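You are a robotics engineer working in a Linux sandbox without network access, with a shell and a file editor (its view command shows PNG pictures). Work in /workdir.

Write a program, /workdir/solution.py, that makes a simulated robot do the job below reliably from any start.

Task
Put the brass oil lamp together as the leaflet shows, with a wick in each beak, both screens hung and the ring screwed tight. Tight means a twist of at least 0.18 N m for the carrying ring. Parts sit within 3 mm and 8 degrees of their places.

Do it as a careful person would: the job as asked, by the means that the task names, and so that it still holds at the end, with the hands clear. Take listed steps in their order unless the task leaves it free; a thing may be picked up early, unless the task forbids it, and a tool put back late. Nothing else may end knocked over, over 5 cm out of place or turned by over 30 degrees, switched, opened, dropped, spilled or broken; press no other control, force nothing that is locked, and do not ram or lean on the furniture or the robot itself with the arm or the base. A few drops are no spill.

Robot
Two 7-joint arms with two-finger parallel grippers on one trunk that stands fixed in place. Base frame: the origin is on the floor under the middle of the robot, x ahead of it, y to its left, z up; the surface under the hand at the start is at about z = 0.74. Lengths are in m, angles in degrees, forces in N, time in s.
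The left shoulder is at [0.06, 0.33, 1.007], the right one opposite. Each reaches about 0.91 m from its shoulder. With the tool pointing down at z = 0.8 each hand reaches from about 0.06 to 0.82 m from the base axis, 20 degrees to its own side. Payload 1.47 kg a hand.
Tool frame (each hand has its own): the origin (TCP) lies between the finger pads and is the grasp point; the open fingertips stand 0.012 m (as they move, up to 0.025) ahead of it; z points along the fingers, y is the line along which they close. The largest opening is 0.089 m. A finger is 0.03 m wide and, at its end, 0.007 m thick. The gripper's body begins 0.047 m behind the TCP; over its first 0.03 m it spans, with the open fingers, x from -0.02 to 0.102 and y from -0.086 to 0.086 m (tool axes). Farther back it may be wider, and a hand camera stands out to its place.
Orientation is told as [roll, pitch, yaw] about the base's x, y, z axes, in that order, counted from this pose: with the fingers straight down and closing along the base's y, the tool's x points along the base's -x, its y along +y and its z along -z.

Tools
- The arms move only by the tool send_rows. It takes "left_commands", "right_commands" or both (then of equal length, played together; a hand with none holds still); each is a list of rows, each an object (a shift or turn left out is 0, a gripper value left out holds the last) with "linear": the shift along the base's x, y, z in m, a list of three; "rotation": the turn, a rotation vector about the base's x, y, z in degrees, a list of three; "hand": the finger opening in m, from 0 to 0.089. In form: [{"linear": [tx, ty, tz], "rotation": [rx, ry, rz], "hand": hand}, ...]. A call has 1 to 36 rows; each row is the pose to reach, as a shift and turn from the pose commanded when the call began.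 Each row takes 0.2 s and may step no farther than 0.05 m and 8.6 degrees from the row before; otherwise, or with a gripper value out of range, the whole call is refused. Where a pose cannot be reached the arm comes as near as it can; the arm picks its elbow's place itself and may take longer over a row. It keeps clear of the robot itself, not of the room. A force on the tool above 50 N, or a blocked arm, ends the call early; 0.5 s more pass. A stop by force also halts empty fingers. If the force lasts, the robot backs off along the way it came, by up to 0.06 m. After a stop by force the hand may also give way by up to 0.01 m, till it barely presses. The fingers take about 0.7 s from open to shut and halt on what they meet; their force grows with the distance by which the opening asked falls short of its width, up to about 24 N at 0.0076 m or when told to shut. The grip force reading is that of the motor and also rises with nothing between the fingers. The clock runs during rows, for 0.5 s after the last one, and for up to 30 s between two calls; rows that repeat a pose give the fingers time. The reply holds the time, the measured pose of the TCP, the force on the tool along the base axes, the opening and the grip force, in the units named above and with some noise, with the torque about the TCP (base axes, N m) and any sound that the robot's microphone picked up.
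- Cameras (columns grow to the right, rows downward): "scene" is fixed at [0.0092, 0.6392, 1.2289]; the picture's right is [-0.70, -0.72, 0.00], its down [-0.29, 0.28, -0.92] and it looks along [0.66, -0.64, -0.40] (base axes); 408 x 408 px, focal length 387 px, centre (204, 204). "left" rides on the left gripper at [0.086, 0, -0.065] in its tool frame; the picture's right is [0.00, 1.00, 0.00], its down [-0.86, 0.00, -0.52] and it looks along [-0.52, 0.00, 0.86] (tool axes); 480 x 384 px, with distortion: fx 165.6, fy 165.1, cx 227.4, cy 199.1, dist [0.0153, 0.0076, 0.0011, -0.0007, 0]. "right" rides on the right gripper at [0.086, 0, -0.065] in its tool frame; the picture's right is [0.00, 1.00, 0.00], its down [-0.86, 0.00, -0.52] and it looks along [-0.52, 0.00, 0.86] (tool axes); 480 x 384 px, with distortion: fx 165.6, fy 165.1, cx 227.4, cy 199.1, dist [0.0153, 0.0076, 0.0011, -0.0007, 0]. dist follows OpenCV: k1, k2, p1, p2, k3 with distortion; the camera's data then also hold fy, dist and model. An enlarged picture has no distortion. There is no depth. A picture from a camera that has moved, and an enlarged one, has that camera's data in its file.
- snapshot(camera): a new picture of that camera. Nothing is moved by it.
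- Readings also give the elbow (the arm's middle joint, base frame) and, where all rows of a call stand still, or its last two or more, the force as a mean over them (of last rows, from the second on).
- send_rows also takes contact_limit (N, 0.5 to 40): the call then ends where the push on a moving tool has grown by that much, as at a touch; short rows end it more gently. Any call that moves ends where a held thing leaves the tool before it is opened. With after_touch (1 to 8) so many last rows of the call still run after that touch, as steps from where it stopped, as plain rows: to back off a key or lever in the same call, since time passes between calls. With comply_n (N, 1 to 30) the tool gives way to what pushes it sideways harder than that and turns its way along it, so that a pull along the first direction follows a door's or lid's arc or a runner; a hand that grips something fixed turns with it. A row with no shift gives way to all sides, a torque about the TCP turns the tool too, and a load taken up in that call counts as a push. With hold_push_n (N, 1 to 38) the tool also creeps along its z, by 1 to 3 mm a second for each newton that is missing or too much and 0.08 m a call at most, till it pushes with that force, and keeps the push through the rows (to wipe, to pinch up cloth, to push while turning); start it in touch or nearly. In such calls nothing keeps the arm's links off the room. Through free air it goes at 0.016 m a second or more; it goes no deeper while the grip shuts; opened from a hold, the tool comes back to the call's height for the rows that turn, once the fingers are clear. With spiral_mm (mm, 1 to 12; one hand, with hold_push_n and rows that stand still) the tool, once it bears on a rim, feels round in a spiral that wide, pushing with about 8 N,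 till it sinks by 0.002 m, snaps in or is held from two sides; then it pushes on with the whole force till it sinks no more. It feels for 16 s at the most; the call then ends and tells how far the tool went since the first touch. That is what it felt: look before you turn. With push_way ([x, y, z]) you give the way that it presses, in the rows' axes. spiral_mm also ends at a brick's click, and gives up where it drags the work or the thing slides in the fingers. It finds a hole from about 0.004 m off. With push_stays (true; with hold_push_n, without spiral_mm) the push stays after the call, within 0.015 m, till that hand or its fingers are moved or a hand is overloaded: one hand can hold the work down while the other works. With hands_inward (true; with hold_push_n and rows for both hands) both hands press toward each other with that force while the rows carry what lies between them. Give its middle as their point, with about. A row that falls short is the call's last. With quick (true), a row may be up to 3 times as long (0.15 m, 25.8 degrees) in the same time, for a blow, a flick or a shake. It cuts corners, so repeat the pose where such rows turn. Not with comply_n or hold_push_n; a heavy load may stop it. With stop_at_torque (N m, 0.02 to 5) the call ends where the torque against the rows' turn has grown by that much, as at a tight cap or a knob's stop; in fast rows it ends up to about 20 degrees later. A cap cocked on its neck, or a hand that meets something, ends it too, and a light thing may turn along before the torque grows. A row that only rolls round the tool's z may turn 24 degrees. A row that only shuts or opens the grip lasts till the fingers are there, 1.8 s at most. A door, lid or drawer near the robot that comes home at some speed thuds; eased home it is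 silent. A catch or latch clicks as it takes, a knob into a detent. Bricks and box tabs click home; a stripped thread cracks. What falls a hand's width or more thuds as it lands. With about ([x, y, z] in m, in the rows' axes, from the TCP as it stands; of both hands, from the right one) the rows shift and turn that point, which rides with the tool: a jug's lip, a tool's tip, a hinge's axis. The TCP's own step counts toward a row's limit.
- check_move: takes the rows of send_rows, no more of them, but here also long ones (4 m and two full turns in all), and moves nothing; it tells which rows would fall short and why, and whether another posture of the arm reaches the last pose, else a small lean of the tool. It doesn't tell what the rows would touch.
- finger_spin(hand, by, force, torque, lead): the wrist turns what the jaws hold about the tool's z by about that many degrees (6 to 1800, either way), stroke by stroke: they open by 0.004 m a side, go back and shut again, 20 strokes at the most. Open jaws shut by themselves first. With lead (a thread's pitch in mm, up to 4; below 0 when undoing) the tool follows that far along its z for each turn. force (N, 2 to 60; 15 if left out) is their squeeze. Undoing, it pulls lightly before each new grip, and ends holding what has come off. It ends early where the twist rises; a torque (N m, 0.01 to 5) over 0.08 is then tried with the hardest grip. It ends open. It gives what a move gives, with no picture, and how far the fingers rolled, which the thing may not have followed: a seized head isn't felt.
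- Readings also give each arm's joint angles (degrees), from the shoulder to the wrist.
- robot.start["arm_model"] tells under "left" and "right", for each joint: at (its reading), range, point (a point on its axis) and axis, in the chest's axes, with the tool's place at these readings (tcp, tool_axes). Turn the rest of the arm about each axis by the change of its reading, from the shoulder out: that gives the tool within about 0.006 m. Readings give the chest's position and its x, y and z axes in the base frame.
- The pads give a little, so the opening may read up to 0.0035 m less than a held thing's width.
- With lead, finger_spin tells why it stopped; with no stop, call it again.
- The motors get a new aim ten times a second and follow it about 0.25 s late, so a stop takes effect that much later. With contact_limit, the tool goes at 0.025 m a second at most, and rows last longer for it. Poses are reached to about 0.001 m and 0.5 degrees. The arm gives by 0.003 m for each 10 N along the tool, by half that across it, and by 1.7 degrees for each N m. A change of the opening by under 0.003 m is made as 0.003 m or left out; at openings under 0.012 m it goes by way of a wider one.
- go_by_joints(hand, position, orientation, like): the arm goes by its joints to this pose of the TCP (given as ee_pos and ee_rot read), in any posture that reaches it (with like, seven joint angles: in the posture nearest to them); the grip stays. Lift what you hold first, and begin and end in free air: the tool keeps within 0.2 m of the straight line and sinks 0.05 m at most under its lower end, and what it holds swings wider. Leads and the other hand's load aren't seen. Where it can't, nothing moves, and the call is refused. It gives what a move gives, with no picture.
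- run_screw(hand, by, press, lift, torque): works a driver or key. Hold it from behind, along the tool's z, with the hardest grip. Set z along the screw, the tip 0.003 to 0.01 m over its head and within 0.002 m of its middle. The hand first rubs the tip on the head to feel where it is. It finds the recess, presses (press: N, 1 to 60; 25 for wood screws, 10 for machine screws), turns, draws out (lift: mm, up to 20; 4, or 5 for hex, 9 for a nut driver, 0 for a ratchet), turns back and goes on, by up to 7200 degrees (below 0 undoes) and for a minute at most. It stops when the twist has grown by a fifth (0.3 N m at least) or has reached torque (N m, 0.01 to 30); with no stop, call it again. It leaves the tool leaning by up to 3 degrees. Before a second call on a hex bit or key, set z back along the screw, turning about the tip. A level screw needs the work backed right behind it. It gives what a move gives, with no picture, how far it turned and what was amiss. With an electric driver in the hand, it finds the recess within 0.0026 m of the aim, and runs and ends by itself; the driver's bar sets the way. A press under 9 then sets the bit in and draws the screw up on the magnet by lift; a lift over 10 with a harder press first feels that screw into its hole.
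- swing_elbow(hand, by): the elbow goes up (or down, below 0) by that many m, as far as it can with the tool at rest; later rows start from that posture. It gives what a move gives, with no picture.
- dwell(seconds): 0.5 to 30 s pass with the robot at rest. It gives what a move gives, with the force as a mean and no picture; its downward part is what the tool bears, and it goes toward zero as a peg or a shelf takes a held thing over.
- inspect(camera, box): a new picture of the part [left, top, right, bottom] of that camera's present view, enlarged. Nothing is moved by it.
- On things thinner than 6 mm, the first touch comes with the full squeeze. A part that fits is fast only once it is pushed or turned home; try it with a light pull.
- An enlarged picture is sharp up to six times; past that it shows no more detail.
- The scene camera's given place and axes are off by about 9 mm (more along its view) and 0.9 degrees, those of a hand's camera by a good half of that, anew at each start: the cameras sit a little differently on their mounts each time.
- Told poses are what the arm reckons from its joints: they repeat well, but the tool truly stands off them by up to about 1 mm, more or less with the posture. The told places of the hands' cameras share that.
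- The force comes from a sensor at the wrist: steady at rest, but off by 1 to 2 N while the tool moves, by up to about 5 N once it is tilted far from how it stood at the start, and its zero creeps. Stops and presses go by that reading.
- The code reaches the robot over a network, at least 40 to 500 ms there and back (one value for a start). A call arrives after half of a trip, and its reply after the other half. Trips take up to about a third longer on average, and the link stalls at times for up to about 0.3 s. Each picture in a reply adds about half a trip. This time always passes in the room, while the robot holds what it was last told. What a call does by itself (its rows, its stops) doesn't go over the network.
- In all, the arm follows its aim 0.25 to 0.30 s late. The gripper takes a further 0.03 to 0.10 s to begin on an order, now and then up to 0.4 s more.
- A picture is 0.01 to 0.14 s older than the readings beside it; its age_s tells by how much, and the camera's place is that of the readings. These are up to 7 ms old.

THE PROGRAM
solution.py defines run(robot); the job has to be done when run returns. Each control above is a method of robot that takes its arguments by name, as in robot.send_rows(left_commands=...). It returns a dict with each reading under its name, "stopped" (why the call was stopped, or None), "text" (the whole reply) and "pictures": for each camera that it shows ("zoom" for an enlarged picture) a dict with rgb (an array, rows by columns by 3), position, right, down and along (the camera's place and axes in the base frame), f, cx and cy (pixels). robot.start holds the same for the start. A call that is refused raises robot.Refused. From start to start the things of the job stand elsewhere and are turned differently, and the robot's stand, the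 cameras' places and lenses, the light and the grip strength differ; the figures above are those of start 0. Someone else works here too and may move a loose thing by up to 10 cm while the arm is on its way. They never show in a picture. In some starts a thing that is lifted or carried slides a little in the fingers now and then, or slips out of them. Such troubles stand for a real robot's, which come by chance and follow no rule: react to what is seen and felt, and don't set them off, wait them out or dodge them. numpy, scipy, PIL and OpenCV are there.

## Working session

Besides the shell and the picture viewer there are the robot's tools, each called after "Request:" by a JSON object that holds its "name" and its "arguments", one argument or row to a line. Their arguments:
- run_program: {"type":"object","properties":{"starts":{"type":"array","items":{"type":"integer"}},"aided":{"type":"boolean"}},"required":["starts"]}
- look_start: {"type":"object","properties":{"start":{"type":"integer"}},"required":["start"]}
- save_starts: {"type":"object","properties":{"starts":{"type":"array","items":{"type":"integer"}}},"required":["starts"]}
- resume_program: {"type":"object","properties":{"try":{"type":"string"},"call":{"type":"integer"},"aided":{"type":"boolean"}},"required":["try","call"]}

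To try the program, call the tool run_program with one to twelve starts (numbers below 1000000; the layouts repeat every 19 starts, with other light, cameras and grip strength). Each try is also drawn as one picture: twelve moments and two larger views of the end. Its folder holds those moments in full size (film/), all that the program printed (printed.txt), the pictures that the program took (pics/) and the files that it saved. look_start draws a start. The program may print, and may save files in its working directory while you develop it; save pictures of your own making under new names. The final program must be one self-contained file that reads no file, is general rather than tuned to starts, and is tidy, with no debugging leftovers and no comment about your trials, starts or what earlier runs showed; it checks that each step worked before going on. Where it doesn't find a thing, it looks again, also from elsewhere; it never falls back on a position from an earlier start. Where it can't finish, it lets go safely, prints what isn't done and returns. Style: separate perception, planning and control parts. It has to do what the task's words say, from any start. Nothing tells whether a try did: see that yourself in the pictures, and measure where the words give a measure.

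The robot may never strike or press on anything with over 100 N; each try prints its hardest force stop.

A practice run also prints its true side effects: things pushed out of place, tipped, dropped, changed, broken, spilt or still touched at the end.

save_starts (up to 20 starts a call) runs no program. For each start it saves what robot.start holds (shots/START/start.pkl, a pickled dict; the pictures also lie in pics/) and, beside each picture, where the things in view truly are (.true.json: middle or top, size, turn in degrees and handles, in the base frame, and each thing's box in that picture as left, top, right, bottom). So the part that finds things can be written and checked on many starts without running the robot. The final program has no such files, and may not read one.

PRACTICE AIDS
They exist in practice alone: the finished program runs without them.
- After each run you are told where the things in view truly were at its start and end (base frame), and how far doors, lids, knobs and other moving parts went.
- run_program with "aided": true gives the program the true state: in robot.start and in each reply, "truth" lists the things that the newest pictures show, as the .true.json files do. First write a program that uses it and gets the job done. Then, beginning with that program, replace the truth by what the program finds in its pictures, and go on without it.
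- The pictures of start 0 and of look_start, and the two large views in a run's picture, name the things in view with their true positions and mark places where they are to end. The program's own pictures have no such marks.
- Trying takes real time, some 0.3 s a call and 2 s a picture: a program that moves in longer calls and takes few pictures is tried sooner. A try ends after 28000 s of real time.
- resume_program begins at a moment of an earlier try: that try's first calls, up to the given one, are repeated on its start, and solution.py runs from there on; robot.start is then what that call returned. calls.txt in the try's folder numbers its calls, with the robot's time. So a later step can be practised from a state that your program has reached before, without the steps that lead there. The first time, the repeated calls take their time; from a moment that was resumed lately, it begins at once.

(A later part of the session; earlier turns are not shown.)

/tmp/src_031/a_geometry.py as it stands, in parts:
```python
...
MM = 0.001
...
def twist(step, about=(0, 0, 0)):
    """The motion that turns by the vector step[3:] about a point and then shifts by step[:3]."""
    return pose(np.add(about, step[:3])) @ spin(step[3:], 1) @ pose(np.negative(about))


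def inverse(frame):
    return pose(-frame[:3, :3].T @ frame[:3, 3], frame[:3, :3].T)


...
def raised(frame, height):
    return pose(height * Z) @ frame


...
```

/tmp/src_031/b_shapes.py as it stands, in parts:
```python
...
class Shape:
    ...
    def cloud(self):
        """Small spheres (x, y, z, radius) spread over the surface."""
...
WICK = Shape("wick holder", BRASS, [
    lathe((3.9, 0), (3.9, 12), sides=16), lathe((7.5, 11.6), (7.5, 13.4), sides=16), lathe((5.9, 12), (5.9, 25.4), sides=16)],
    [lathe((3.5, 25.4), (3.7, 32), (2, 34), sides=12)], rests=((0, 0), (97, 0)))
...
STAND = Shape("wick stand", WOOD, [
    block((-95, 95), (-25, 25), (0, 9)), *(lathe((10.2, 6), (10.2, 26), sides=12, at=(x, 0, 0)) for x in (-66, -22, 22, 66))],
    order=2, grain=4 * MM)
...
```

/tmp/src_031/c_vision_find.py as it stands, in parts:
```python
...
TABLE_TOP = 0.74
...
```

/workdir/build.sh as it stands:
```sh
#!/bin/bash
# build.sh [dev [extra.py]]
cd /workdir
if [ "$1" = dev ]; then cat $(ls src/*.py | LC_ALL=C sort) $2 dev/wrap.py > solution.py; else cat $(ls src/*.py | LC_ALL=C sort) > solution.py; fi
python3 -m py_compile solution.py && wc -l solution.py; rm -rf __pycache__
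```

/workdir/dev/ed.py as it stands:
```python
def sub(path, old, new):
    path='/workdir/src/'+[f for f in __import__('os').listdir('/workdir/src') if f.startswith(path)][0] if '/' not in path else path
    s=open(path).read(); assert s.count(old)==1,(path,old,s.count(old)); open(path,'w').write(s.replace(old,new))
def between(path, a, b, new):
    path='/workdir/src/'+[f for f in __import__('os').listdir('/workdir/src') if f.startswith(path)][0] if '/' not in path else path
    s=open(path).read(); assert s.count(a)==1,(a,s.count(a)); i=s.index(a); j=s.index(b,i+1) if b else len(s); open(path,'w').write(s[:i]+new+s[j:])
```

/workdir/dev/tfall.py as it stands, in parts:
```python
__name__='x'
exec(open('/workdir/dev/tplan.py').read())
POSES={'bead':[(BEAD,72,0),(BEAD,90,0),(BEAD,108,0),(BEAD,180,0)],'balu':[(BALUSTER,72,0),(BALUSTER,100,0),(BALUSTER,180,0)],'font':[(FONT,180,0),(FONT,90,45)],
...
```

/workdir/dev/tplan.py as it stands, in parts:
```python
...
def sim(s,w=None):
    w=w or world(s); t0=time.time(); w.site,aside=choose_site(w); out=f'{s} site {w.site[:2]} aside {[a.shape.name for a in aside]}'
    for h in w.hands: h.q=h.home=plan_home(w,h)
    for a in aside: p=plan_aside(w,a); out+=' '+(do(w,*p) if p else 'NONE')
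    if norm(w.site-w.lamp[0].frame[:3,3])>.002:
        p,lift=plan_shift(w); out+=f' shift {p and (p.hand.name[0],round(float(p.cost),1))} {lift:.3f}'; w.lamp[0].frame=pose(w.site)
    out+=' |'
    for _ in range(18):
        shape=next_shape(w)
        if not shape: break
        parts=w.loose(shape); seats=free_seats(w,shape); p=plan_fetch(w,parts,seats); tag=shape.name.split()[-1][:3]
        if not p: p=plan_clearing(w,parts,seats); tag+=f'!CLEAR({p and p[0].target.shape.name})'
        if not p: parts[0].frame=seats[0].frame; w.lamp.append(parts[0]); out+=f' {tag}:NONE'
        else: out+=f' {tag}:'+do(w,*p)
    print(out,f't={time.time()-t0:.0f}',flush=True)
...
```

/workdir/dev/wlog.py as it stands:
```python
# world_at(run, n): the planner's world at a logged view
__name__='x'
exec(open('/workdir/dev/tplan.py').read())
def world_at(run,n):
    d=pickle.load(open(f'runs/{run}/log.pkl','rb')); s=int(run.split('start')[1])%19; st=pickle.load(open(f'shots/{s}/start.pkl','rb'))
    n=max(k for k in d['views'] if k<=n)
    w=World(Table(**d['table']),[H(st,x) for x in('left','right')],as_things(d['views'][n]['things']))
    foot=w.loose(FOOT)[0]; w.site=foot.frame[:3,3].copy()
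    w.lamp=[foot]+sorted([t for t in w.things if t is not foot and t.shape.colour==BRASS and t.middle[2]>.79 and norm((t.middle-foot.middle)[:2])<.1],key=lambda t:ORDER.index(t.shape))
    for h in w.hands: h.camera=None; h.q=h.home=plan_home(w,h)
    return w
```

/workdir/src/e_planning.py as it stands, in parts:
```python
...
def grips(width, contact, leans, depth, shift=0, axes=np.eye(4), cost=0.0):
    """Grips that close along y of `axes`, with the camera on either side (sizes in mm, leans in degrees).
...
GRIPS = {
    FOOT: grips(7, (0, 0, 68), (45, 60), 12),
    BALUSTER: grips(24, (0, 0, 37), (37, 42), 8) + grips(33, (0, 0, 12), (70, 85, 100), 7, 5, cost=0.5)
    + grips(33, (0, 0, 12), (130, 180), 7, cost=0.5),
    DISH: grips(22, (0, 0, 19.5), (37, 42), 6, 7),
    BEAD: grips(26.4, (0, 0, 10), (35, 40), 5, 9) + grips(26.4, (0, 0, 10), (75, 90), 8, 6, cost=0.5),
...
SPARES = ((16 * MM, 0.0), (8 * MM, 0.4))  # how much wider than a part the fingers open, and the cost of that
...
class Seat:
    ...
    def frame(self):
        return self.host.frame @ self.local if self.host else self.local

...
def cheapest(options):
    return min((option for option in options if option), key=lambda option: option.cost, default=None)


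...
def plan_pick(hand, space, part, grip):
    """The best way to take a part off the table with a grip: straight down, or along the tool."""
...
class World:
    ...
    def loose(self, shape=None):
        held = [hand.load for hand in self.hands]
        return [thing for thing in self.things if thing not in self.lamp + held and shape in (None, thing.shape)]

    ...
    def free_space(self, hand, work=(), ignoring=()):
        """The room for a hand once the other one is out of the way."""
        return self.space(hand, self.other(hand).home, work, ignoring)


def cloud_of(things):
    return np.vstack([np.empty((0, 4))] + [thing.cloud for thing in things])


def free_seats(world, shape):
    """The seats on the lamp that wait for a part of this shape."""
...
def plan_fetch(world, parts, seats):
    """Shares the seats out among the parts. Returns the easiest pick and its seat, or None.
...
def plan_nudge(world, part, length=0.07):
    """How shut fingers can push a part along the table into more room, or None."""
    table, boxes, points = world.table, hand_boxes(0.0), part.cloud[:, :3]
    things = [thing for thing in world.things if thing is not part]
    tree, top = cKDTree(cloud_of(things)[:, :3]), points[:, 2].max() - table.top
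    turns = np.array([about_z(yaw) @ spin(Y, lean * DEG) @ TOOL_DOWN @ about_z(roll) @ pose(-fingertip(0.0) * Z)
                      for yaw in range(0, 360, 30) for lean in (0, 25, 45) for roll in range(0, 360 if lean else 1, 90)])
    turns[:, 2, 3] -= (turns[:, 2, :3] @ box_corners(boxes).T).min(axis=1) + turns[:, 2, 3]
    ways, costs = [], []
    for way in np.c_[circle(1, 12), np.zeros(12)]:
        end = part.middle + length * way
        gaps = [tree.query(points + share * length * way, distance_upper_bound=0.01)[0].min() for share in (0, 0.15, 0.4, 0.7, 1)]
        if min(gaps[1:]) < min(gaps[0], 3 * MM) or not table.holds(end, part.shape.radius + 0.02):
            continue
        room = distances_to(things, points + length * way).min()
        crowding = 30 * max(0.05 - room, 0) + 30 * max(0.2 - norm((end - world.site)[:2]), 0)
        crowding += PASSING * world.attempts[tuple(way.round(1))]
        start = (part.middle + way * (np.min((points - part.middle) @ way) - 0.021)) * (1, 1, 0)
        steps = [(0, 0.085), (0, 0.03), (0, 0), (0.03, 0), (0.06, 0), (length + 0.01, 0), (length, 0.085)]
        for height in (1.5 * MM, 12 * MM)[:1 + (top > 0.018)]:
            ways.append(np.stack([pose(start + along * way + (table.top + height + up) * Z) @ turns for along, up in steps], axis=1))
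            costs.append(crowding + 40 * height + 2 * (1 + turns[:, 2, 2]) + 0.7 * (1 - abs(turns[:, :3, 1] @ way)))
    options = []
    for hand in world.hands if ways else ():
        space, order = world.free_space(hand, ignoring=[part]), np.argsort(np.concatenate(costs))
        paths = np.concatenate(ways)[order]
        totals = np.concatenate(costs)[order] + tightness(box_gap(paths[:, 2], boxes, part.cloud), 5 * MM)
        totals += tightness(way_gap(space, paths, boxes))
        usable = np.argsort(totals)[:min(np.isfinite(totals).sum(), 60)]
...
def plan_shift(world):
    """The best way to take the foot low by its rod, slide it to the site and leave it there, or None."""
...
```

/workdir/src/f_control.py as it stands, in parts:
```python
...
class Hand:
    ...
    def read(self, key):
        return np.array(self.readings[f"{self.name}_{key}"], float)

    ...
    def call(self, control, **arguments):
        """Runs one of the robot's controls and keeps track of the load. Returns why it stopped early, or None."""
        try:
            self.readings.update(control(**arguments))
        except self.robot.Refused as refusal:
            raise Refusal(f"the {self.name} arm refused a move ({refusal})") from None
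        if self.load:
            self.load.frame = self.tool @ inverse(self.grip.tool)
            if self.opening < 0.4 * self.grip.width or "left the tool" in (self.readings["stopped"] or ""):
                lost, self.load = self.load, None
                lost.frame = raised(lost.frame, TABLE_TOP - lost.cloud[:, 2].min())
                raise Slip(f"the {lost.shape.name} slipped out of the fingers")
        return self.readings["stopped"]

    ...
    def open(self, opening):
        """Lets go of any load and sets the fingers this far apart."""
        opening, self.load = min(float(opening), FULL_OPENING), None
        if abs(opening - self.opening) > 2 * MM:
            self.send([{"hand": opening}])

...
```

```bash
cd /workdir; export OMP_NUM_THREADS=1 OPENBLAS_NUM_THREADS=1; python3 - <<'E'
exec(open('/workdir/dev/ed.py').read())
sub('e_pl','''    tree, top = cKDTree(cloud_of(things)[:, :3]), points[:, 2].max() - table.top
''','''    obstacles, top = cloud_of(things)[:, :3], points[:, 2].max() - table.top
    tree = cKDTree(obstacles[obstacles[:, 2] > points[:, 2].min() + 2 * MM])
    heights = [1.5 * MM] + [height for height in (12 * MM, min(top - 7 * MM, 0.03)) if 11 * MM < height < top - 6 * MM]
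''')
sub('e_pl','''        for height in (1.5 * MM, 12 * MM)[:1 + (top > 0.018)]:
''','''        for height in heights:
''')
E
cat > /tmp/t1.py <<'E'
exec(open('/workdir/dev/wlog.py').read())
w=world_at('031_start74',10**6)
st=[t for t in w.things if t.shape is STAND][0]
p=w.loose(WICK)[0]; f0=p.frame.copy(); rnd=np.random.default_rng(1)
for i in range(8):
    p.frame=twist(np.r_[rnd.normal(size=2)*.001,rnd.normal()*.0005,0,0,rnd.normal()*.05]*(i>0),p.middle)@f0
    t0=time.time(); f=plan_fetch(w,[p],free_seats(w,WICK)); r=plan_nudge(w,p)
    print(f and (GRIPS[WICK].index(f[0].grip),round(f[0].cost,1)), r and (r.hand.name,round(r.cost,1),(inverse(st.frame)@r.way[2])[:3,2:].T*[[1],[1000]],(r.way[3]-r.way[2])[:3,3]@st.frame[:3,:3]/.03),round(time.time()-t0))
E
python3 /tmp/t1.py
```

```text
None ('right', np.float64(3.2), array([[  0.1 ,   0.7 ,  -0.71],
       [ 41.74, -25.1 ,  46.98]]), array([-0.93, -0.37,  0.  ])) 5
None ('right', np.float64(3.1), array([[  0.1 ,   0.7 ,  -0.71],
       [ 42.35, -25.95,  46.71]]), array([-0.93, -0.37,  0.  ])) 5
None ('right', np.float64(3.1), array([[  0.1 ,   0.7 ,  -0.71],
       [ 42.23, -25.41,  46.99]]), array([-0.93, -0.37,  0.  ])) 5
None ('right', np.float64(3.3), array([[  0.1 ,   0.7 ,  -0.71],
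       [-28.05, -31.53,  46.74]]), array([ 0.99, -0.14, -0.  ])) 5
None ('right', np.float64(3.2), array([[  0.1 ,   0.7 ,  -0.71],
       [ 41.31, -25.16,  46.59]]), array([-0.93, -0.37,  0.  ])) 5
None ('right', np.float64(3.1), array([[  0.1 ,   0.7 ,  -0.71],
       [ 41.97, -24.86,  47.63]]), array([-0.93, -0.37,  0.  ])) 5
None ('right', np.float64(3.6), array([[  0.1 ,   0.7 ,  -0.71],
       [ 40.04, -22.24,  46.89]]), array([-0.93, -0.37,  0.  ])) 4
None ('right', np.float64(3.0), array([[  0.1 ,   0.7 ,  -0.71],
       [ 41.18, -25.66,  48.04]]), array([-0.93, -0.37,  0.  ])) 5
```

```bash
cd /workdir; export OMP_NUM_THREADS=1 OPENBLAS_NUM_THREADS=1; cat > /tmp/t1.py <<'E'
exec(open('/workdir/dev/wlog.py').read())
w=world_at('031_start74',10**6)
st=[t for t in w.things if t.shape is STAND][0]
p=w.loose(WICK)[0]; f0=p.frame.copy(); rnd=np.random.default_rng(1)
fs=[twist(np.r_[rnd.normal(size=2)*.001,rnd.normal()*.0005,0,0,rnd.normal()*.05]*(i>0),p.middle)@f0 for i in range(4)]
h=w.hands[1]
for z,lean,depth,shift in [(z,l,d,s) for z in (23.5,6,3) for l in (20,35,45,60,75,120,135,150,180) for d,s in ((3.2,-12.8),(3.2,12.8),(3.2,0))]:
    out=[]
    for f in fs:
        p.frame=f; sp=w.free_space(h,[p])
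        r=cheapest(plan_pick(h,sp,p,g) for g in grips(11.8 if z>12 else 7.8,(0,0,z),(lean,),depth,shift))
        out.append(r and round(float(r.cost),1))
    if any(out): print(z,lean,depth,shift,out,flush=True)
E
python3 /tmp/t1.py
```

```text
3 60 3.2 -12.8 [None, 1.6, None, None]
3 150 3.2 12.8 [None, 1.7, None, None]
```

```bash
cd /workdir; export OMP_NUM_THREADS=1 OPENBLAS_NUM_THREADS=1; python3 - <<'E'
exec(open('/workdir/dev/ed.py').read())
sub('f_con','''                lost, self.load = self.load, None
                lost.frame = raised(lost.frame, TABLE_TOP - lost.cloud[:, 2].min())
''','''                lost = self.load
                lost.frame = raised(lost.frame, TABLE_TOP - lost.cloud[:, 2].min())
                self.open(self.grip.width + SPARES[1][0])
''')
sub('/workdir/dev/tplan.py','''p,lift=plan_shift(w); out+=f' shift {p and (p.hand.name[0],round(float(p.cost),1))} {lift:.3f}';''','''p=plan_shift(w); out+=f' shift {p and (p.hand.name[0],round(float(p.cost),1))}';''')
E
for r in 67 72; do n=$(grep -n "did not get hold of the cover" runs/031_start$r/log.txt | head -1 | cut -d: -f1); sed -n "$((n-16)),$((n+1))p" runs/031_start$r/log.txt | cut -c1-200; echo; done
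(python3 dev/tplan.py 0 1 2 3 4 5 6 7 8 9 > /tmp/p0.txt 2>&1 &); python3 dev/tplan.py 10 11 12 13 14 15 16 17 18 > /tmp/p1.txt 2>&1; sleep 20; cat /tmp/p0.txt /tmp/p1.txt
```

```text
LAMP#45 | foot [-0.8 -0.3] | font 0.2 
SEATED wick holder True d[-0.2 -0.1 -0.1] r[ 0.2 -0.2  0.3] s0.93/15
MOUNT_NEXT cover
PICK <right grip [0] cost 0.0 at [327.5 110.1 780.9] z[ 0.  0. -1.]> 
  243 t428 r joints  P[ 461.9   71.  1020.1] F[ 0.1 -0.6  0.2] T[10.  0. -1.] g27.5 
  244 t430 r joints  P[327.4 110.2 865.4] F[-0.3 -0.2  0.1] T[ 6. -5. -1.] g27.5 
  245 t430 r rows n=1 P[327.3 110.3 866.8] F[-0.2  0.   0.1] T[ 2. -3.  0.] g36.5 
  246 t430 r zoom [174, 126, 294, 222] 
CONFIRM cover True d[ 0.2 -0.1 -0. ] r[ 0.  -0.  -0.5]
  247 t434 r rows n=11 contact_limit=4 P[327.9 110.3 818.7] F[0.  0.  0.2] T[ 0. -3.  0.] g36.5 
  248 t434 r zoom [165, 135, 310, 251] 
CONFIRM cover True d[-1.2 -7.2  0. ] r[-0.   0.   0.8]
  249 t438 r rows n=17 contact_limit=4 P[326.8 102.1 780.7] F[-0.4 -0.1  0. ] T[ 2. -6. -1.] g36.5 
  250 t439 r rows n=1 P[326.7 102.6 780.9] F[-0.2 -0.1 -0.1] T[ 3. -3. -1.] g0.0 
  251 t440 r rows n=1 P[326.7 102.6 780.8] F[-0.1 -0.1 -0.2] T[ 3. -1.  0.] g36.8 
  252 t442 r rows n=6 P[326.7 102.8 866.6] F[-0.2  0.1 -0.1] T[-1. -2. -2.] g36.8 
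MISHAP in pick the fingers did not get hold of the cover
MISHAP in mount_next the fingers did not get hold of the cover

LAMP#39 | foot [0.1 0.5] | font 1.3 
SEATED wick holder True d[ 0.3 -0.2  0.2] r[-0.   0.2  0. ] s0.77/23
MOUNT_NEXT cover
PICK <left grip [0] cost 0.0 at [406.7  13.7 780.8] z[-0. -0. -1.]> 
  217 t386 l joints  P[ 349.  -106.6 1100. ] F[ 0.4 -0.6  0.3] T[10.  7.  2.] g27.6 
  218 t388 l joints  P[406.8  13.3 866.5] F[ 0.6 -0.9  0.1] T[12.  9.  0.] g27.6 
  219 t389 l rows n=1 P[406.2  13.7 865.7] F[ 0.4 -0.7  0.2] T[10.  7.  0.] g36.7 
  220 t389 l zoom [166, 135, 286, 231] 
CONFIRM cover True d[ 0.8 -0.8 -0. ] r[-0.  -0.  -1.1]
  221 t392 l rows n=12 contact_limit=4 P[407.8  12.9 819. ] F[ 0.2 -0.3  0.5] T[ 4.  4. -1.] g36.7 
  222 t392 l zoom [153, 145, 298, 261] 
CONFIRM cover True d[ 0.  -0.1 -0. ] r[-0.  -0.  -1.6]
  223 t395 l rows n=12 contact_limit=4 P[407.6  12.5 780.5] F[ 0.2 -0.4  0.2] T[7. 3. 0.] g36.7 
  224 t396 l rows n=1 P[407.6  12.5 780.5] F[ 0.1 -0.3  0.1] T[4. 1. 0.] g0.0 
  225 t398 l rows n=1 P[407.6  12.5 780.5] F[ 0.2 -0.3  0.2] T[5. 3. 0.] g36.7 
  226 t400 l rows n=6 P[407.4  13.4 866.3] F[ 0.3 -0.2  0.1] T[2. 6. 0.] g36.7 
MISHAP in pick the fingers did not get hold of the cover
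MISHAP in mount_next the fingers did not get hold of the cover

0 site [0.48 0.01] aside ['oil font'] l0/0.0/0.0 shift ('r', 0.2) | bal:l1/0.7/0.1 dis:r0/0.2/0.1 bea:l0/0.1/0.1 fon:l0/0.0/0.7 hol:r0/0.0/0.0 hol:r0/0.2/0.0 hol:r0/0.5/0.0 hol:r6/0.4/0.6 cov:l0/0.0/0.0 arm:r0/0.0/0.0 scr:r4/0.0/0.2 scr:r4/0.0/0.2 rin:r2/0.1>0/0.7/0.0 t=20
1 site [ 0.37 -0.1 ] aside ['screen arm'] l0/0.0/0.0 shift ('r', 0.1) | bal:l1/0.0/0.1 dis:l0/0.2/0.1 bea:l0/0.1/0.1 fon:r0/0.0/0.7 hol:l0/0.0/0.0 hol:l0/0.0/0.0 hol:r0/0.0/0.0 hol:l7/1.5/0.5 cov:l0/0.0/0.0 arm:l0/0.0/0.0 scr:r4/0.1/0.2 scr:r4/0.4/0.2 rin:r3/0.0>0/0.6/0.0 t=29
2 site [0.51 0.01] aside ['drip dish'] r0/0.2/0.1 shift ('r', 0.2) | bal:l1/0.0/0.1 dis:r0/0.2/0.1 bea:r0/0.1/0.1 fon:l0/0.0/0.7 hol:r0/0.0/0.0 hol:l0/0.0/0.0 hol:r0/0.0/0.0 hol:l0/0.0/0.0 cov:l2/0.4/0.4 arm:r0/0.0/0.0 scr:r6/0.1/0.2 scr:r7/0.5/1.1 rin:r3/0.6>0/0.8/0.0 t=26
3 site [ 0.43 -0.03] aside [] shift ('r', 0.1) | bal:l1/0.0/0.1 dis:r0/0.2/0.1 bea:r0/0.1/0.1 fon:l0/0.0/0.7 hol:r0/0.0/0.0 hol:r0/0.0/0.0 hol:r0/0.0/0.0 hol:r0/0.0/0.0 cov:l2/0.3/0.4 arm:l0/0.0/0.0 scr:r4/0.2/0.2 scr:r10/0.9/0.2 rin:r3/0.0>0/0.8/0.0 t=28
4 site [ 0.41 -0.09] aside [] shift ('r', 0.1) | bal:l1/0.1/0.1 dis:l0/0.2/0.1 bea:l0/0.1/0.1 fon:l0/0.0/0.7 hol:r0/0.0/0.0 hol:r0/0.0/0.0 hol:r0/0.0/0.0 hol!CLEAR(screen):r4/0.2/0.0 hol:r6/0.5/0.5 cov:l2/0.4/0.4 arm:r0/0.0/0.0 scr:r4/0.0/0.2 scr:r70/1.1>12/0.8/0.3 rin:r3/0.0>0/0.7/0.0 t=37
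5 site [0.49 0.01] aside [] shift ('l', 0.1) | bal:r1/0.0/0.1 dis:r0/0.2/0.1 bea:r0/0.1/0.1 fon:l0/0.9/0.7 hol:r0/0.0/0.0 hol:l0/0.0/0.0 hol:r0/0.0/0.0 hol:l3/0.7/0.4 cov:l0/0.0/0.0 arm:l0/0.0/0.0 scr:r4/0.1/0.2 scr:r4/0.4/0.2 rin:l5/0.4>0/0.8/0.0 t=32
6 site [ 0.37 -0.09] aside ['screen arm'] l0/0.0/0.0 shift ('r', 0.1) | bal:r1/0.1/0.0 dis:l0/0.2/0.1 bea:r0/0.1/0.1 fon:r0/0.0/0.7 hol:r0/0.0/0.0 hol:r0/0.0/0.0 hol:r0/0.0/0.0 hol:r0/0.0/0.0 cov:l0/0.0/0.0 arm:l0/0.0/0.0 scr:r5/0.4/0.1 scr:r56/1.6/1.2 rin:l5/0.7>0/0.7/0.0 t=21
7 site [0.5  0.01] aside [] shift ('r', 0.1) | bal:l1/0.0/0.1 dis:l0/0.2/0.1 bea:r0/0.2/0.1 fon:l0/0.0/0.7 hol:r0/0.0/0.0 hol:l0/0.0/0.0 hol:r0/0.0/0.0 hol:r0/1.0/0.0 cov:l0/0.9/0.0 arm:r0/0.0/0.0 scr:r4/0.5/0.2 scr:l4/0.2/0.5 rin:r3/0.0>1/0.9/0.0 t=20
8 site [0.49 0.05] aside [] shift ('r', 0.1) | bal:r1/0.1/0.1 dis:l0/0.2/0.1 bea:l0/0.1/0.1 fon:l0/0.0/0.7 hol:r0/0.0/0.0 hol:r0/0.0/0.0 hol:r0/0.0/0.0 hol:r0/0.3/0.0 cov:l0/0.0/0.0 arm:l0/0.0/0.0 scr:l12/0.5/0.4 scr:r4/0.8/0.2 rin:r2/0.0>0/0.7/0.0 t=18
9 site [ 0.45 -0.08] aside [] | bal:r1/0.1/0.0 dis:r0/0.2/0.1 bea:r0/0.1/0.1 fon:l0/0.0/0.7 hol:r0/0.0/0.0 hol:l0/0.0/0.0 hol:l0/0.0/0.0 hol:r0/0.0/0.0 cov:r0/0.0/0.0 arm:r0/0.2/0.0 scr:r4/0.1/0.2 scr:r64/1.1>48/0.9/1.4 rin:r2/0.0>0/0.7/0.0 t=30
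10 site [0.48 0.  ] aside ['cover'] l0/0.0/0.0 shift ('r', 0.1) | bal:l1/0.0/0.1 dis:r0/0.2/0.1 bea:r0/0.1/0.1 fon:l0/0.3/0.7 hol:l0/0.0/0.0 hol:l0/0.0/0.0 hol:r0/0.0/0.0 hol:r0/0.0/0.0 cov:l0/0.0/0.0 arm:r0/0.0/0.0 scr:r7/0.3/0.2 scr!CLEAR(screen):r20/1.3/0.4 scr:r4/0.0/0.2 rin:r2/0.0>0/0.9/0.0 t=52
11 site [0.42 0.02] aside [] shift ('l', 0.1) | bal:r1/0.0/0.1 dis:l0/0.2/0.1 bea:r0/0.1/0.1 fon:l0/0.0/0.7 hol:l0/0.0/0.0 hol:r0/0.2/0.0 hol:r0/0.4/0.0 hol:r0/0.5/0.0 cov:r2/0.3/0.4 arm:r0/0.0/0.0 scr:l64/0.6>25/1.0/0.6 scr!CLEAR(screen):r20/1.4/0.4 scr:r4/0.0/0.8 rin:r3/0.0>0/0.6/0.0 t=44
12 site [ 0.48 -0.04] aside [] shift ('r', 0.1) | bal:l1/0.0/0.1 dis:l0/0.2/0.1 bea:r0/0.1/0.1 fon:l0/0.4/0.7 hol:r0/0.0/0.0 hol:l0/0.0/0.0 hol:l0/0.0/0.0 hol:r2/0.9/0.4 cov:l0/0.0/0.0 arm:r0/0.0/0.0 scr:r4/0.1/0.2 scr:r65/0.5>48/0.9/1.4 rin:r2/0.0>0/0.9/0.0 t=41
13 site [0.41 0.16] aside ['drip dish', 'cover'] l0/0.2/0.1 r0/0.0/0.0 shift ('l', 0.2) | bal:l1/0.0/0.0 dis:l0/0.2/0.1 bea:r0/0.1/0.1 fon:l0/0.0/0.7 hol:r0/0.0/0.0 hol:l0/0.0/0.0 hol:l0/0.0/0.0 hol:r0/0.0/0.0 cov:r0/0.0/0.0 arm:r0/0.0/0.0 scr:r4/0.1/0.2 scr:r77/1.2>0/1.0/1.3 rin:r2/0.0>0/0.7/0.0 t=47
14 site [ 0.51 -0.02] aside [] shift ('r', 0.1) | bal:l1/0.0/0.1 dis:r0/0.2/0.1 bea:r0/0.4/0.1 fon:l0/0.0/0.7 hol:r0/0.0/0.0 hol:r0/0.1/0.0 hol:r0/0.4/0.0 hol:l2/0.4/0.4 cov:l4/0.6/0.5 arm:r0/0.0/0.0 scr:r21/1.4/0.6 scr:r64/0.4>48/1.1/1.4 rin:r2/0.0>0/0.7/0.0 t=43
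15 site [ 0.35 -0.14] aside [] | bal:r1/0.0/0.0 dis:l0/0.2/0.1 bea:l0/0.1/0.1 fon:l0/0.0/0.7 hol:l0/0.0/0.0 hol:l0/0.0/0.0 hol:r0/0.0/0.0 hol:l2/0.5/0.4 cov:l0/0.0/0.0 arm:r0/0.7/0.0 scr:r4/0.0/0.2 scr:r75/1.5>12/0.8/0.3 rin:r3/0.0>0/0.7/0.0 t=40
16 site [ 0.42 -0.05] aside ['bead'] l0/0.1/0.1 shift ('r', 0.1) | bal:r1/0.1/0.0 dis:r0/0.2/0.1 bea:l0/0.1/0.1 fon:l0/0.0/0.7 hol:r0/0.0/0.0 hol:r0/0.5/0.0 hol:r0/0.6/0.0 hol:r0/0.6/0.0 cov:l2/0.4/0.4 arm:r0/0.7/0.0 scr:r7/0.7/0.2 scr:r68/0.9>26/0.6/0.5 rin:r3/0.0>0/0.6/0.0 t=41
17 site [0.48 0.  ] aside ['oil font'] l0/0.0/0.0 shift ('r', 0.2) | bal:l1/0.0/0.1 dis:r0/0.2/0.1 bea:r0/0.1/0.1 fon:l0/0.0/0.7 hol:r0/0.0/0.0 hol:r0/0.0/0.0 hol:l0/0.0/0.0 hol:r5/1.7/0.6 cov:l0/0.0/0.0 arm:r0/0.0/0.0 scr:r4/0.2/0.2 scr:r76/1.1>0/1.3/0.0 rin:r2/0.0>0/0.7/0.0 t=34
18 site [0.49 0.  ] aside ['drip dish'] r0/0.2/0.1 shift ('r', 0.1) | bal:r1/0.0/0.1 dis:r0/0.2/0.1 bea:l0/0.1/0.1 fon:l0/0.0/0.7 hol:r0/0.0/0.0 hol:r0/0.0/0.0 hol:l0/0.0/0.0 hol:l0/0.0/0.0 cov:l2/0.3/0.4 arm:r0/0.1/0.0 scr:r4/0.2/0.2 scr!CLEAR(None):NONE rin:r2/0.0>0/0.7/0.0 t=25
```

```bash
cd /workdir; export OMP_NUM_THREADS=1 OPENBLAS_NUM_THREADS=1; cat > /tmp/t2.py <<'E'
import pickle,sys
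for r,lo,hi in (('031_start67',235,262),('031_start72',212,236)):
    d=pickle.load(open(f'/workdir/runs/{r}/log.pkl','rb'))
    for n,v in sorted(d['views'].items()):
        if lo<=n<=hi: print(r,n,v['hand'],[(t.get('centre'),t.get('tilt')) for t in v['truth'] or [] if 'cover' in t['name']])
E
python3 /tmp/t2.py; grep -n "Slip\|SPARES\[1\]" src/f_control.py
```

```text
031_start67 235 right [([0.328, 0.111, 0.753], 0)]
031_start67 236 left [([0.328, 0.111, 0.753], 0)]
031_start67 241 right [([0.328, 0.111, 0.753], 0)]
031_start67 242 left [([0.328, 0.111, 0.753], 0)]
031_start67 246 right [([0.328, 0.111, 0.753], 0)]
031_start67 248 right [([0.327, 0.1, 0.753], 0)]
031_start67 259 left [([0.317, 0.024, 0.753], 0)]
031_start67 262 left [([0.317, 0.024, 0.753], 0)]
031_start72 215 left [([0.407, 0.013, 0.753], 0)]
031_start72 216 right [([0.407, 0.013, 0.753], 0)]
031_start72 220 left [([0.407, 0.013, 0.753], 0)]
031_start72 222 left [([0.407, 0.013, 0.753], 0)]
031_start72 230 left [([0.329, -0.022, 0.753], 0)]
031_start72 233 left [([0.329, -0.022, 0.753], 0)]
031_start72 236 left [([0.329, -0.022, 0.753], 0)]
18:class Slip(Mishap):
71:                self.open(self.grip.width + SPARES[1][0])
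72:                raise Slip(f"the {lost.shape.name} slipped out of the fingers")
```

```bash
cd /workdir; cat src/c_vision_track.py
```

```text
# ======================================================================================
# Perception: keeping track of known things
# ======================================================================================

ON_TABLE = np.array([4 * MM, 4 * MM, 0.05 * MM, 0.03 * DEG, 0.03 * DEG, 8 * DEG])
ON_ROD = np.array([0.1 * MM, 0.1 * MM, 0.05 * MM, 0.03 * DEG, 0.03 * DEG, 8 * DEG])
IN_SEAT = np.array([0.7 * MM, 0.7 * MM, 1.5 * MM, 2 * DEG, 2 * DEG, 4 * DEG])
IN_HAND = np.array([1.5 * MM, 0.7 * MM, 1.5 * MM, 0.15 * DEG, 0.4 * DEG, 0.15 * DEG])
ARM_TIP, SCREEN_HANG = 3 * DEG, twist(np.r_[0, 0, 0, 0, 4.5 * DEG, 0], (-8.7 * MM, 0, 12.3 * MM))
SLID = np.array([2 * MM, 0.7 * MM, 2 * MM, DEG, 6 * DEG, DEG])


def settle(thing):
    """Sets a thing that all but touches the table onto it, and gives a round one its standard roll and way up."""
    if thing.shape is BEAD and thing.frame[2, 2] < 0:
        thing.frame = thing.frame @ twist(np.r_[0, 0, 0, np.pi * X], BEAD.middle)
    if not thing.shape.order and thing.frame[2, 2] < 0.99:
        thing.frame = thing.frame @ spin(Z, heading(thing.frame[2, :2]))
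    if abs(over_table(thing)) < 3 * MM:
        thing.frame = raised(thing.frame, -over_table(thing))
    return thing


def visible_fill(thing, views, scene):
    """How much of a thing's inside has its colour, where no hand and nothing wooden hides it."""
    points, values = carry(thing.frame, thing.shape.core), []
    for view in views:
        likeness, shown = sample(view, view.colours[thing.shape.colour][0], points)
        values += list(likeness[shown & ~view.hidden(points, [other for other in scene if other.shape.colour == WOOD])])
    return np.mean(values) if len(values) > 5 else 1.0


def confirm(part, views, scene):
    """Refines the place of a thing on the table. Returns False if the views show that it isn't there."""
    trial = Thing(part.shape, part.frame, ON_TABLE)
    others = [thing for thing in scene if thing is not part]
    fit([trial], views, others, (5, 3, 2, 1.5, 1))
    if visible_fill(trial, views, others) < 0.55 or (trial.seen > 20 and trial.support < 0.4):
        return False
    if trial.seen > 20:
        part.frame = trial.frame
    return True


def as_one(members):
    """Parts of the lamp as one thing that stands on the table and turns about the rod."""
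    base = pose((*members[0].frame[:2, 3], TABLE_TOP))
    shape = joined("lamp", [(part.shape, inverse(base) @ part.frame) for part in members])
    shape.middle = shape.middle * Z
    return Thing(shape, base, ON_TABLE if shape.order else np.r_[ON_TABLE[:5], 0.01 * DEG])


def shift_members(members, body):
    """Lets parts of the lamp follow the thing that was made of them and has been fitted."""
    base = pose((*members[0].frame[:2, 3], TABLE_TOP))
    motion = pose((*body.frame[:2, 3], TABLE_TOP)) @ spin(Z, heading(body.frame[:2, 0])) @ inverse(base)
    for part in members:
        part.frame = motion @ part.frame


def levelled(arm):
    """The screen arm's pose without its tip."""
    return pose(arm.middle) @ spin(Z, heading(arm.frame[:2, 0])) @ pose(-ARM.middle)


def balance_arm(lamp):
    """Lets the screens hang in their sockets' play, and the arm tip on the rod if it carries only one."""
    screens = [part for part in lamp if part.shape is SCREEN]
    for arm in (part for part in lamp if part.shape is ARM):
        behind = any((screen.middle - arm.middle) @ arm.frame[:3, 0] < 0 for screen in screens[:1])
        arm.frame = levelled(arm) @ spin(Z, np.pi * behind) @ twist(np.r_[0, 0, 0, 0, ARM_TIP * (len(screens) == 1), 0], ARM.middle)
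        for screen, turn in zip(screens, symmetries(ARM)):
            screen.frame = arm.frame @ turn @ SCREEN_SOCKET @ SCREEN_HANG


def locate_turning(lamp, views, scene):
    """Refines how the font and the screen arm, with what they carry, are turned on the rod."""
    for host, guest in ((FONT, WICK), (ARM, SCREEN)):
        if members := [part for part in lamp if part.shape in (host, guest)]:
            rigid = [part for part in members if part.shape is not SCREEN]
            best, others = replace(as_one(rigid), give=ON_ROD), [thing for thing in scene if thing not in rigid]
            start = best.frame
            fit([best], views, others, (3, 3, 3, 3, 2, 1, 1))
            least = max(best.support + 0.15, 0.6)
            for turn in np.r_[-42:43:6] if best.support < 0.7 and best.seen > 20 else ():
                trial = replace(best, frame=start @ spin(Z, turn * DEG))
                fit([trial], views, others, (4, 3, 2, 1, 1))
                if trial.support > least and trial.seen > 0.5 * best.seen:
                    best, least = trial, trial.support
            shift_members(members, best)


def locate_lamp(lamp, views, scene, held=()):
    """Refines the poses of the lamp, of its font and arm, and of any held thing. Returns whether the lamp is there.

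    They are found in the reckoning of the arm that took the first view.
    """
    cameras = [view.loosen() for view in views[1:]]
    rigid = [part for part in lamp if part.shape not in (SCREEN, RING)]
    body = as_one(rigid)
    others = [thing for thing in scene if thing not in rigid]
    fit([body, *held], views, others + [body, *held], (6, 4, 3, 2, 1.5, 1, 1), cameras)
    if body.seen > 40 and body.support < 0.35:
        return False
    shift_members(lamp, body)
    locate_turning(lamp, views, scene + list(held))
    return True


def locate_load(load, tool, views, scene):
    """A held part, ready to be fitted: where it is meant to be, or where it has slid or turned to in the fingers."""
    others, closing = [thing for thing in scene if thing is not load], tool[:3, 1]
    best = held = Thing(load.shape, load.frame, IN_HAND, tool[:3, :3])
    fit([held], views, others, (4, 3, 2, 1.5, 1))
    slides = [twist(np.r_[drop * MM * (closing * closing[2] - Z), turn * DEG * closing], tool[:3, 3]) @ load.frame
              for drop in (2, 7, 12) for turn in (0, -12, 12)]
    spins = [load.frame @ spin(Z, turn * DEG) for turn in np.r_[-25:26:5] if turn and load.shape in (FONT, ARM)]
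    for frame in slides + spins if held.support < 0.8 else ():
        trial = Thing(load.shape, frame, SLID, tool[:3, :3])
        fit([trial], views, others, (4, 3, 2, 1.5, 1))
        trial.support -= 0.1 + 8 * norm(trial.middle - load.middle) + 0.2 * norm(turn_between(load.frame, trial.frame))
        if trial.seen > max(80 if held.support > 0.4 else 50, 0.6 * held.seen) and trial.support > max(best.support, 0.5):
            best = trial
    return replace(best, frame=load.frame if best is held else best.frame, give=IN_HAND)


def own_fill(part, views, scene):
    """The area that a part alone would fill in the views, with no other brass behind it, and the share of brass there."""
    area = brass = 0.0
    for view in (view for view in views if view.may_show(part)):
        depth, (pixels, hulls) = view.project(part.middle)[1], view.hulls(part.shape, part.frame)
        inside, clutter = np.zeros(view.size[::-1], np.uint8), surroundings(part, view, scene)[0]
        for i, hull in hulls.items():
            paint(inside if i < len(part.shape.pieces) else clutter, pixels, {i: hull})
        rim = np.ones([2 * int(0.8 * MM * view.f / max(depth, 0.05)) + 1] * 2)
        spots = 2 * np.argwhere((cv2.erode(inside, rim) > cv2.dilate(clutter, rim))[::2, ::2])[:, ::-1]
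        if len(spots):
            spots = spots[~view.hidden(carry(view.frame, depth * np.c_[(spots - view.centre) / view.f, np.ones(len(spots))]))]
            area += len(spots) * (2 * depth / view.f) ** 2
            brass += view.colours[BRASS][0][spots[:, 1], spots[:, 0]].sum() * (2 * depth / view.f) ** 2
    return area, brass / max(area, 1e-12)


def seen_in_seat(part, views, scene):
    """Whether a part is where it should sit on the lamp, or None if the views can't tell."""
    trial = Thing(part.shape, part.frame, IN_SEAT)
    fit([trial], views, [thing for thing in scene if thing is not part], (3, 2.5, 2, 1.5, 1))
    near = norm(trial.middle - part.middle) < 4 * MM and norm(np.cross(trial.frame[:3, 2], part.frame[:3, 2])) < 12 * DEG
    if trial.seen >= 12 and not (near and trial.support > 0.35):
        return False
    area, share = own_fill(part, views, scene)
    return bool(share > 0.3) if area > 20 * MM * MM else None
```

```bash
cd /workdir; ./build.sh dev; rm -rf /tmp/src_033; cp -r src /tmp/src_033
```

```text
2571 solution.py
```

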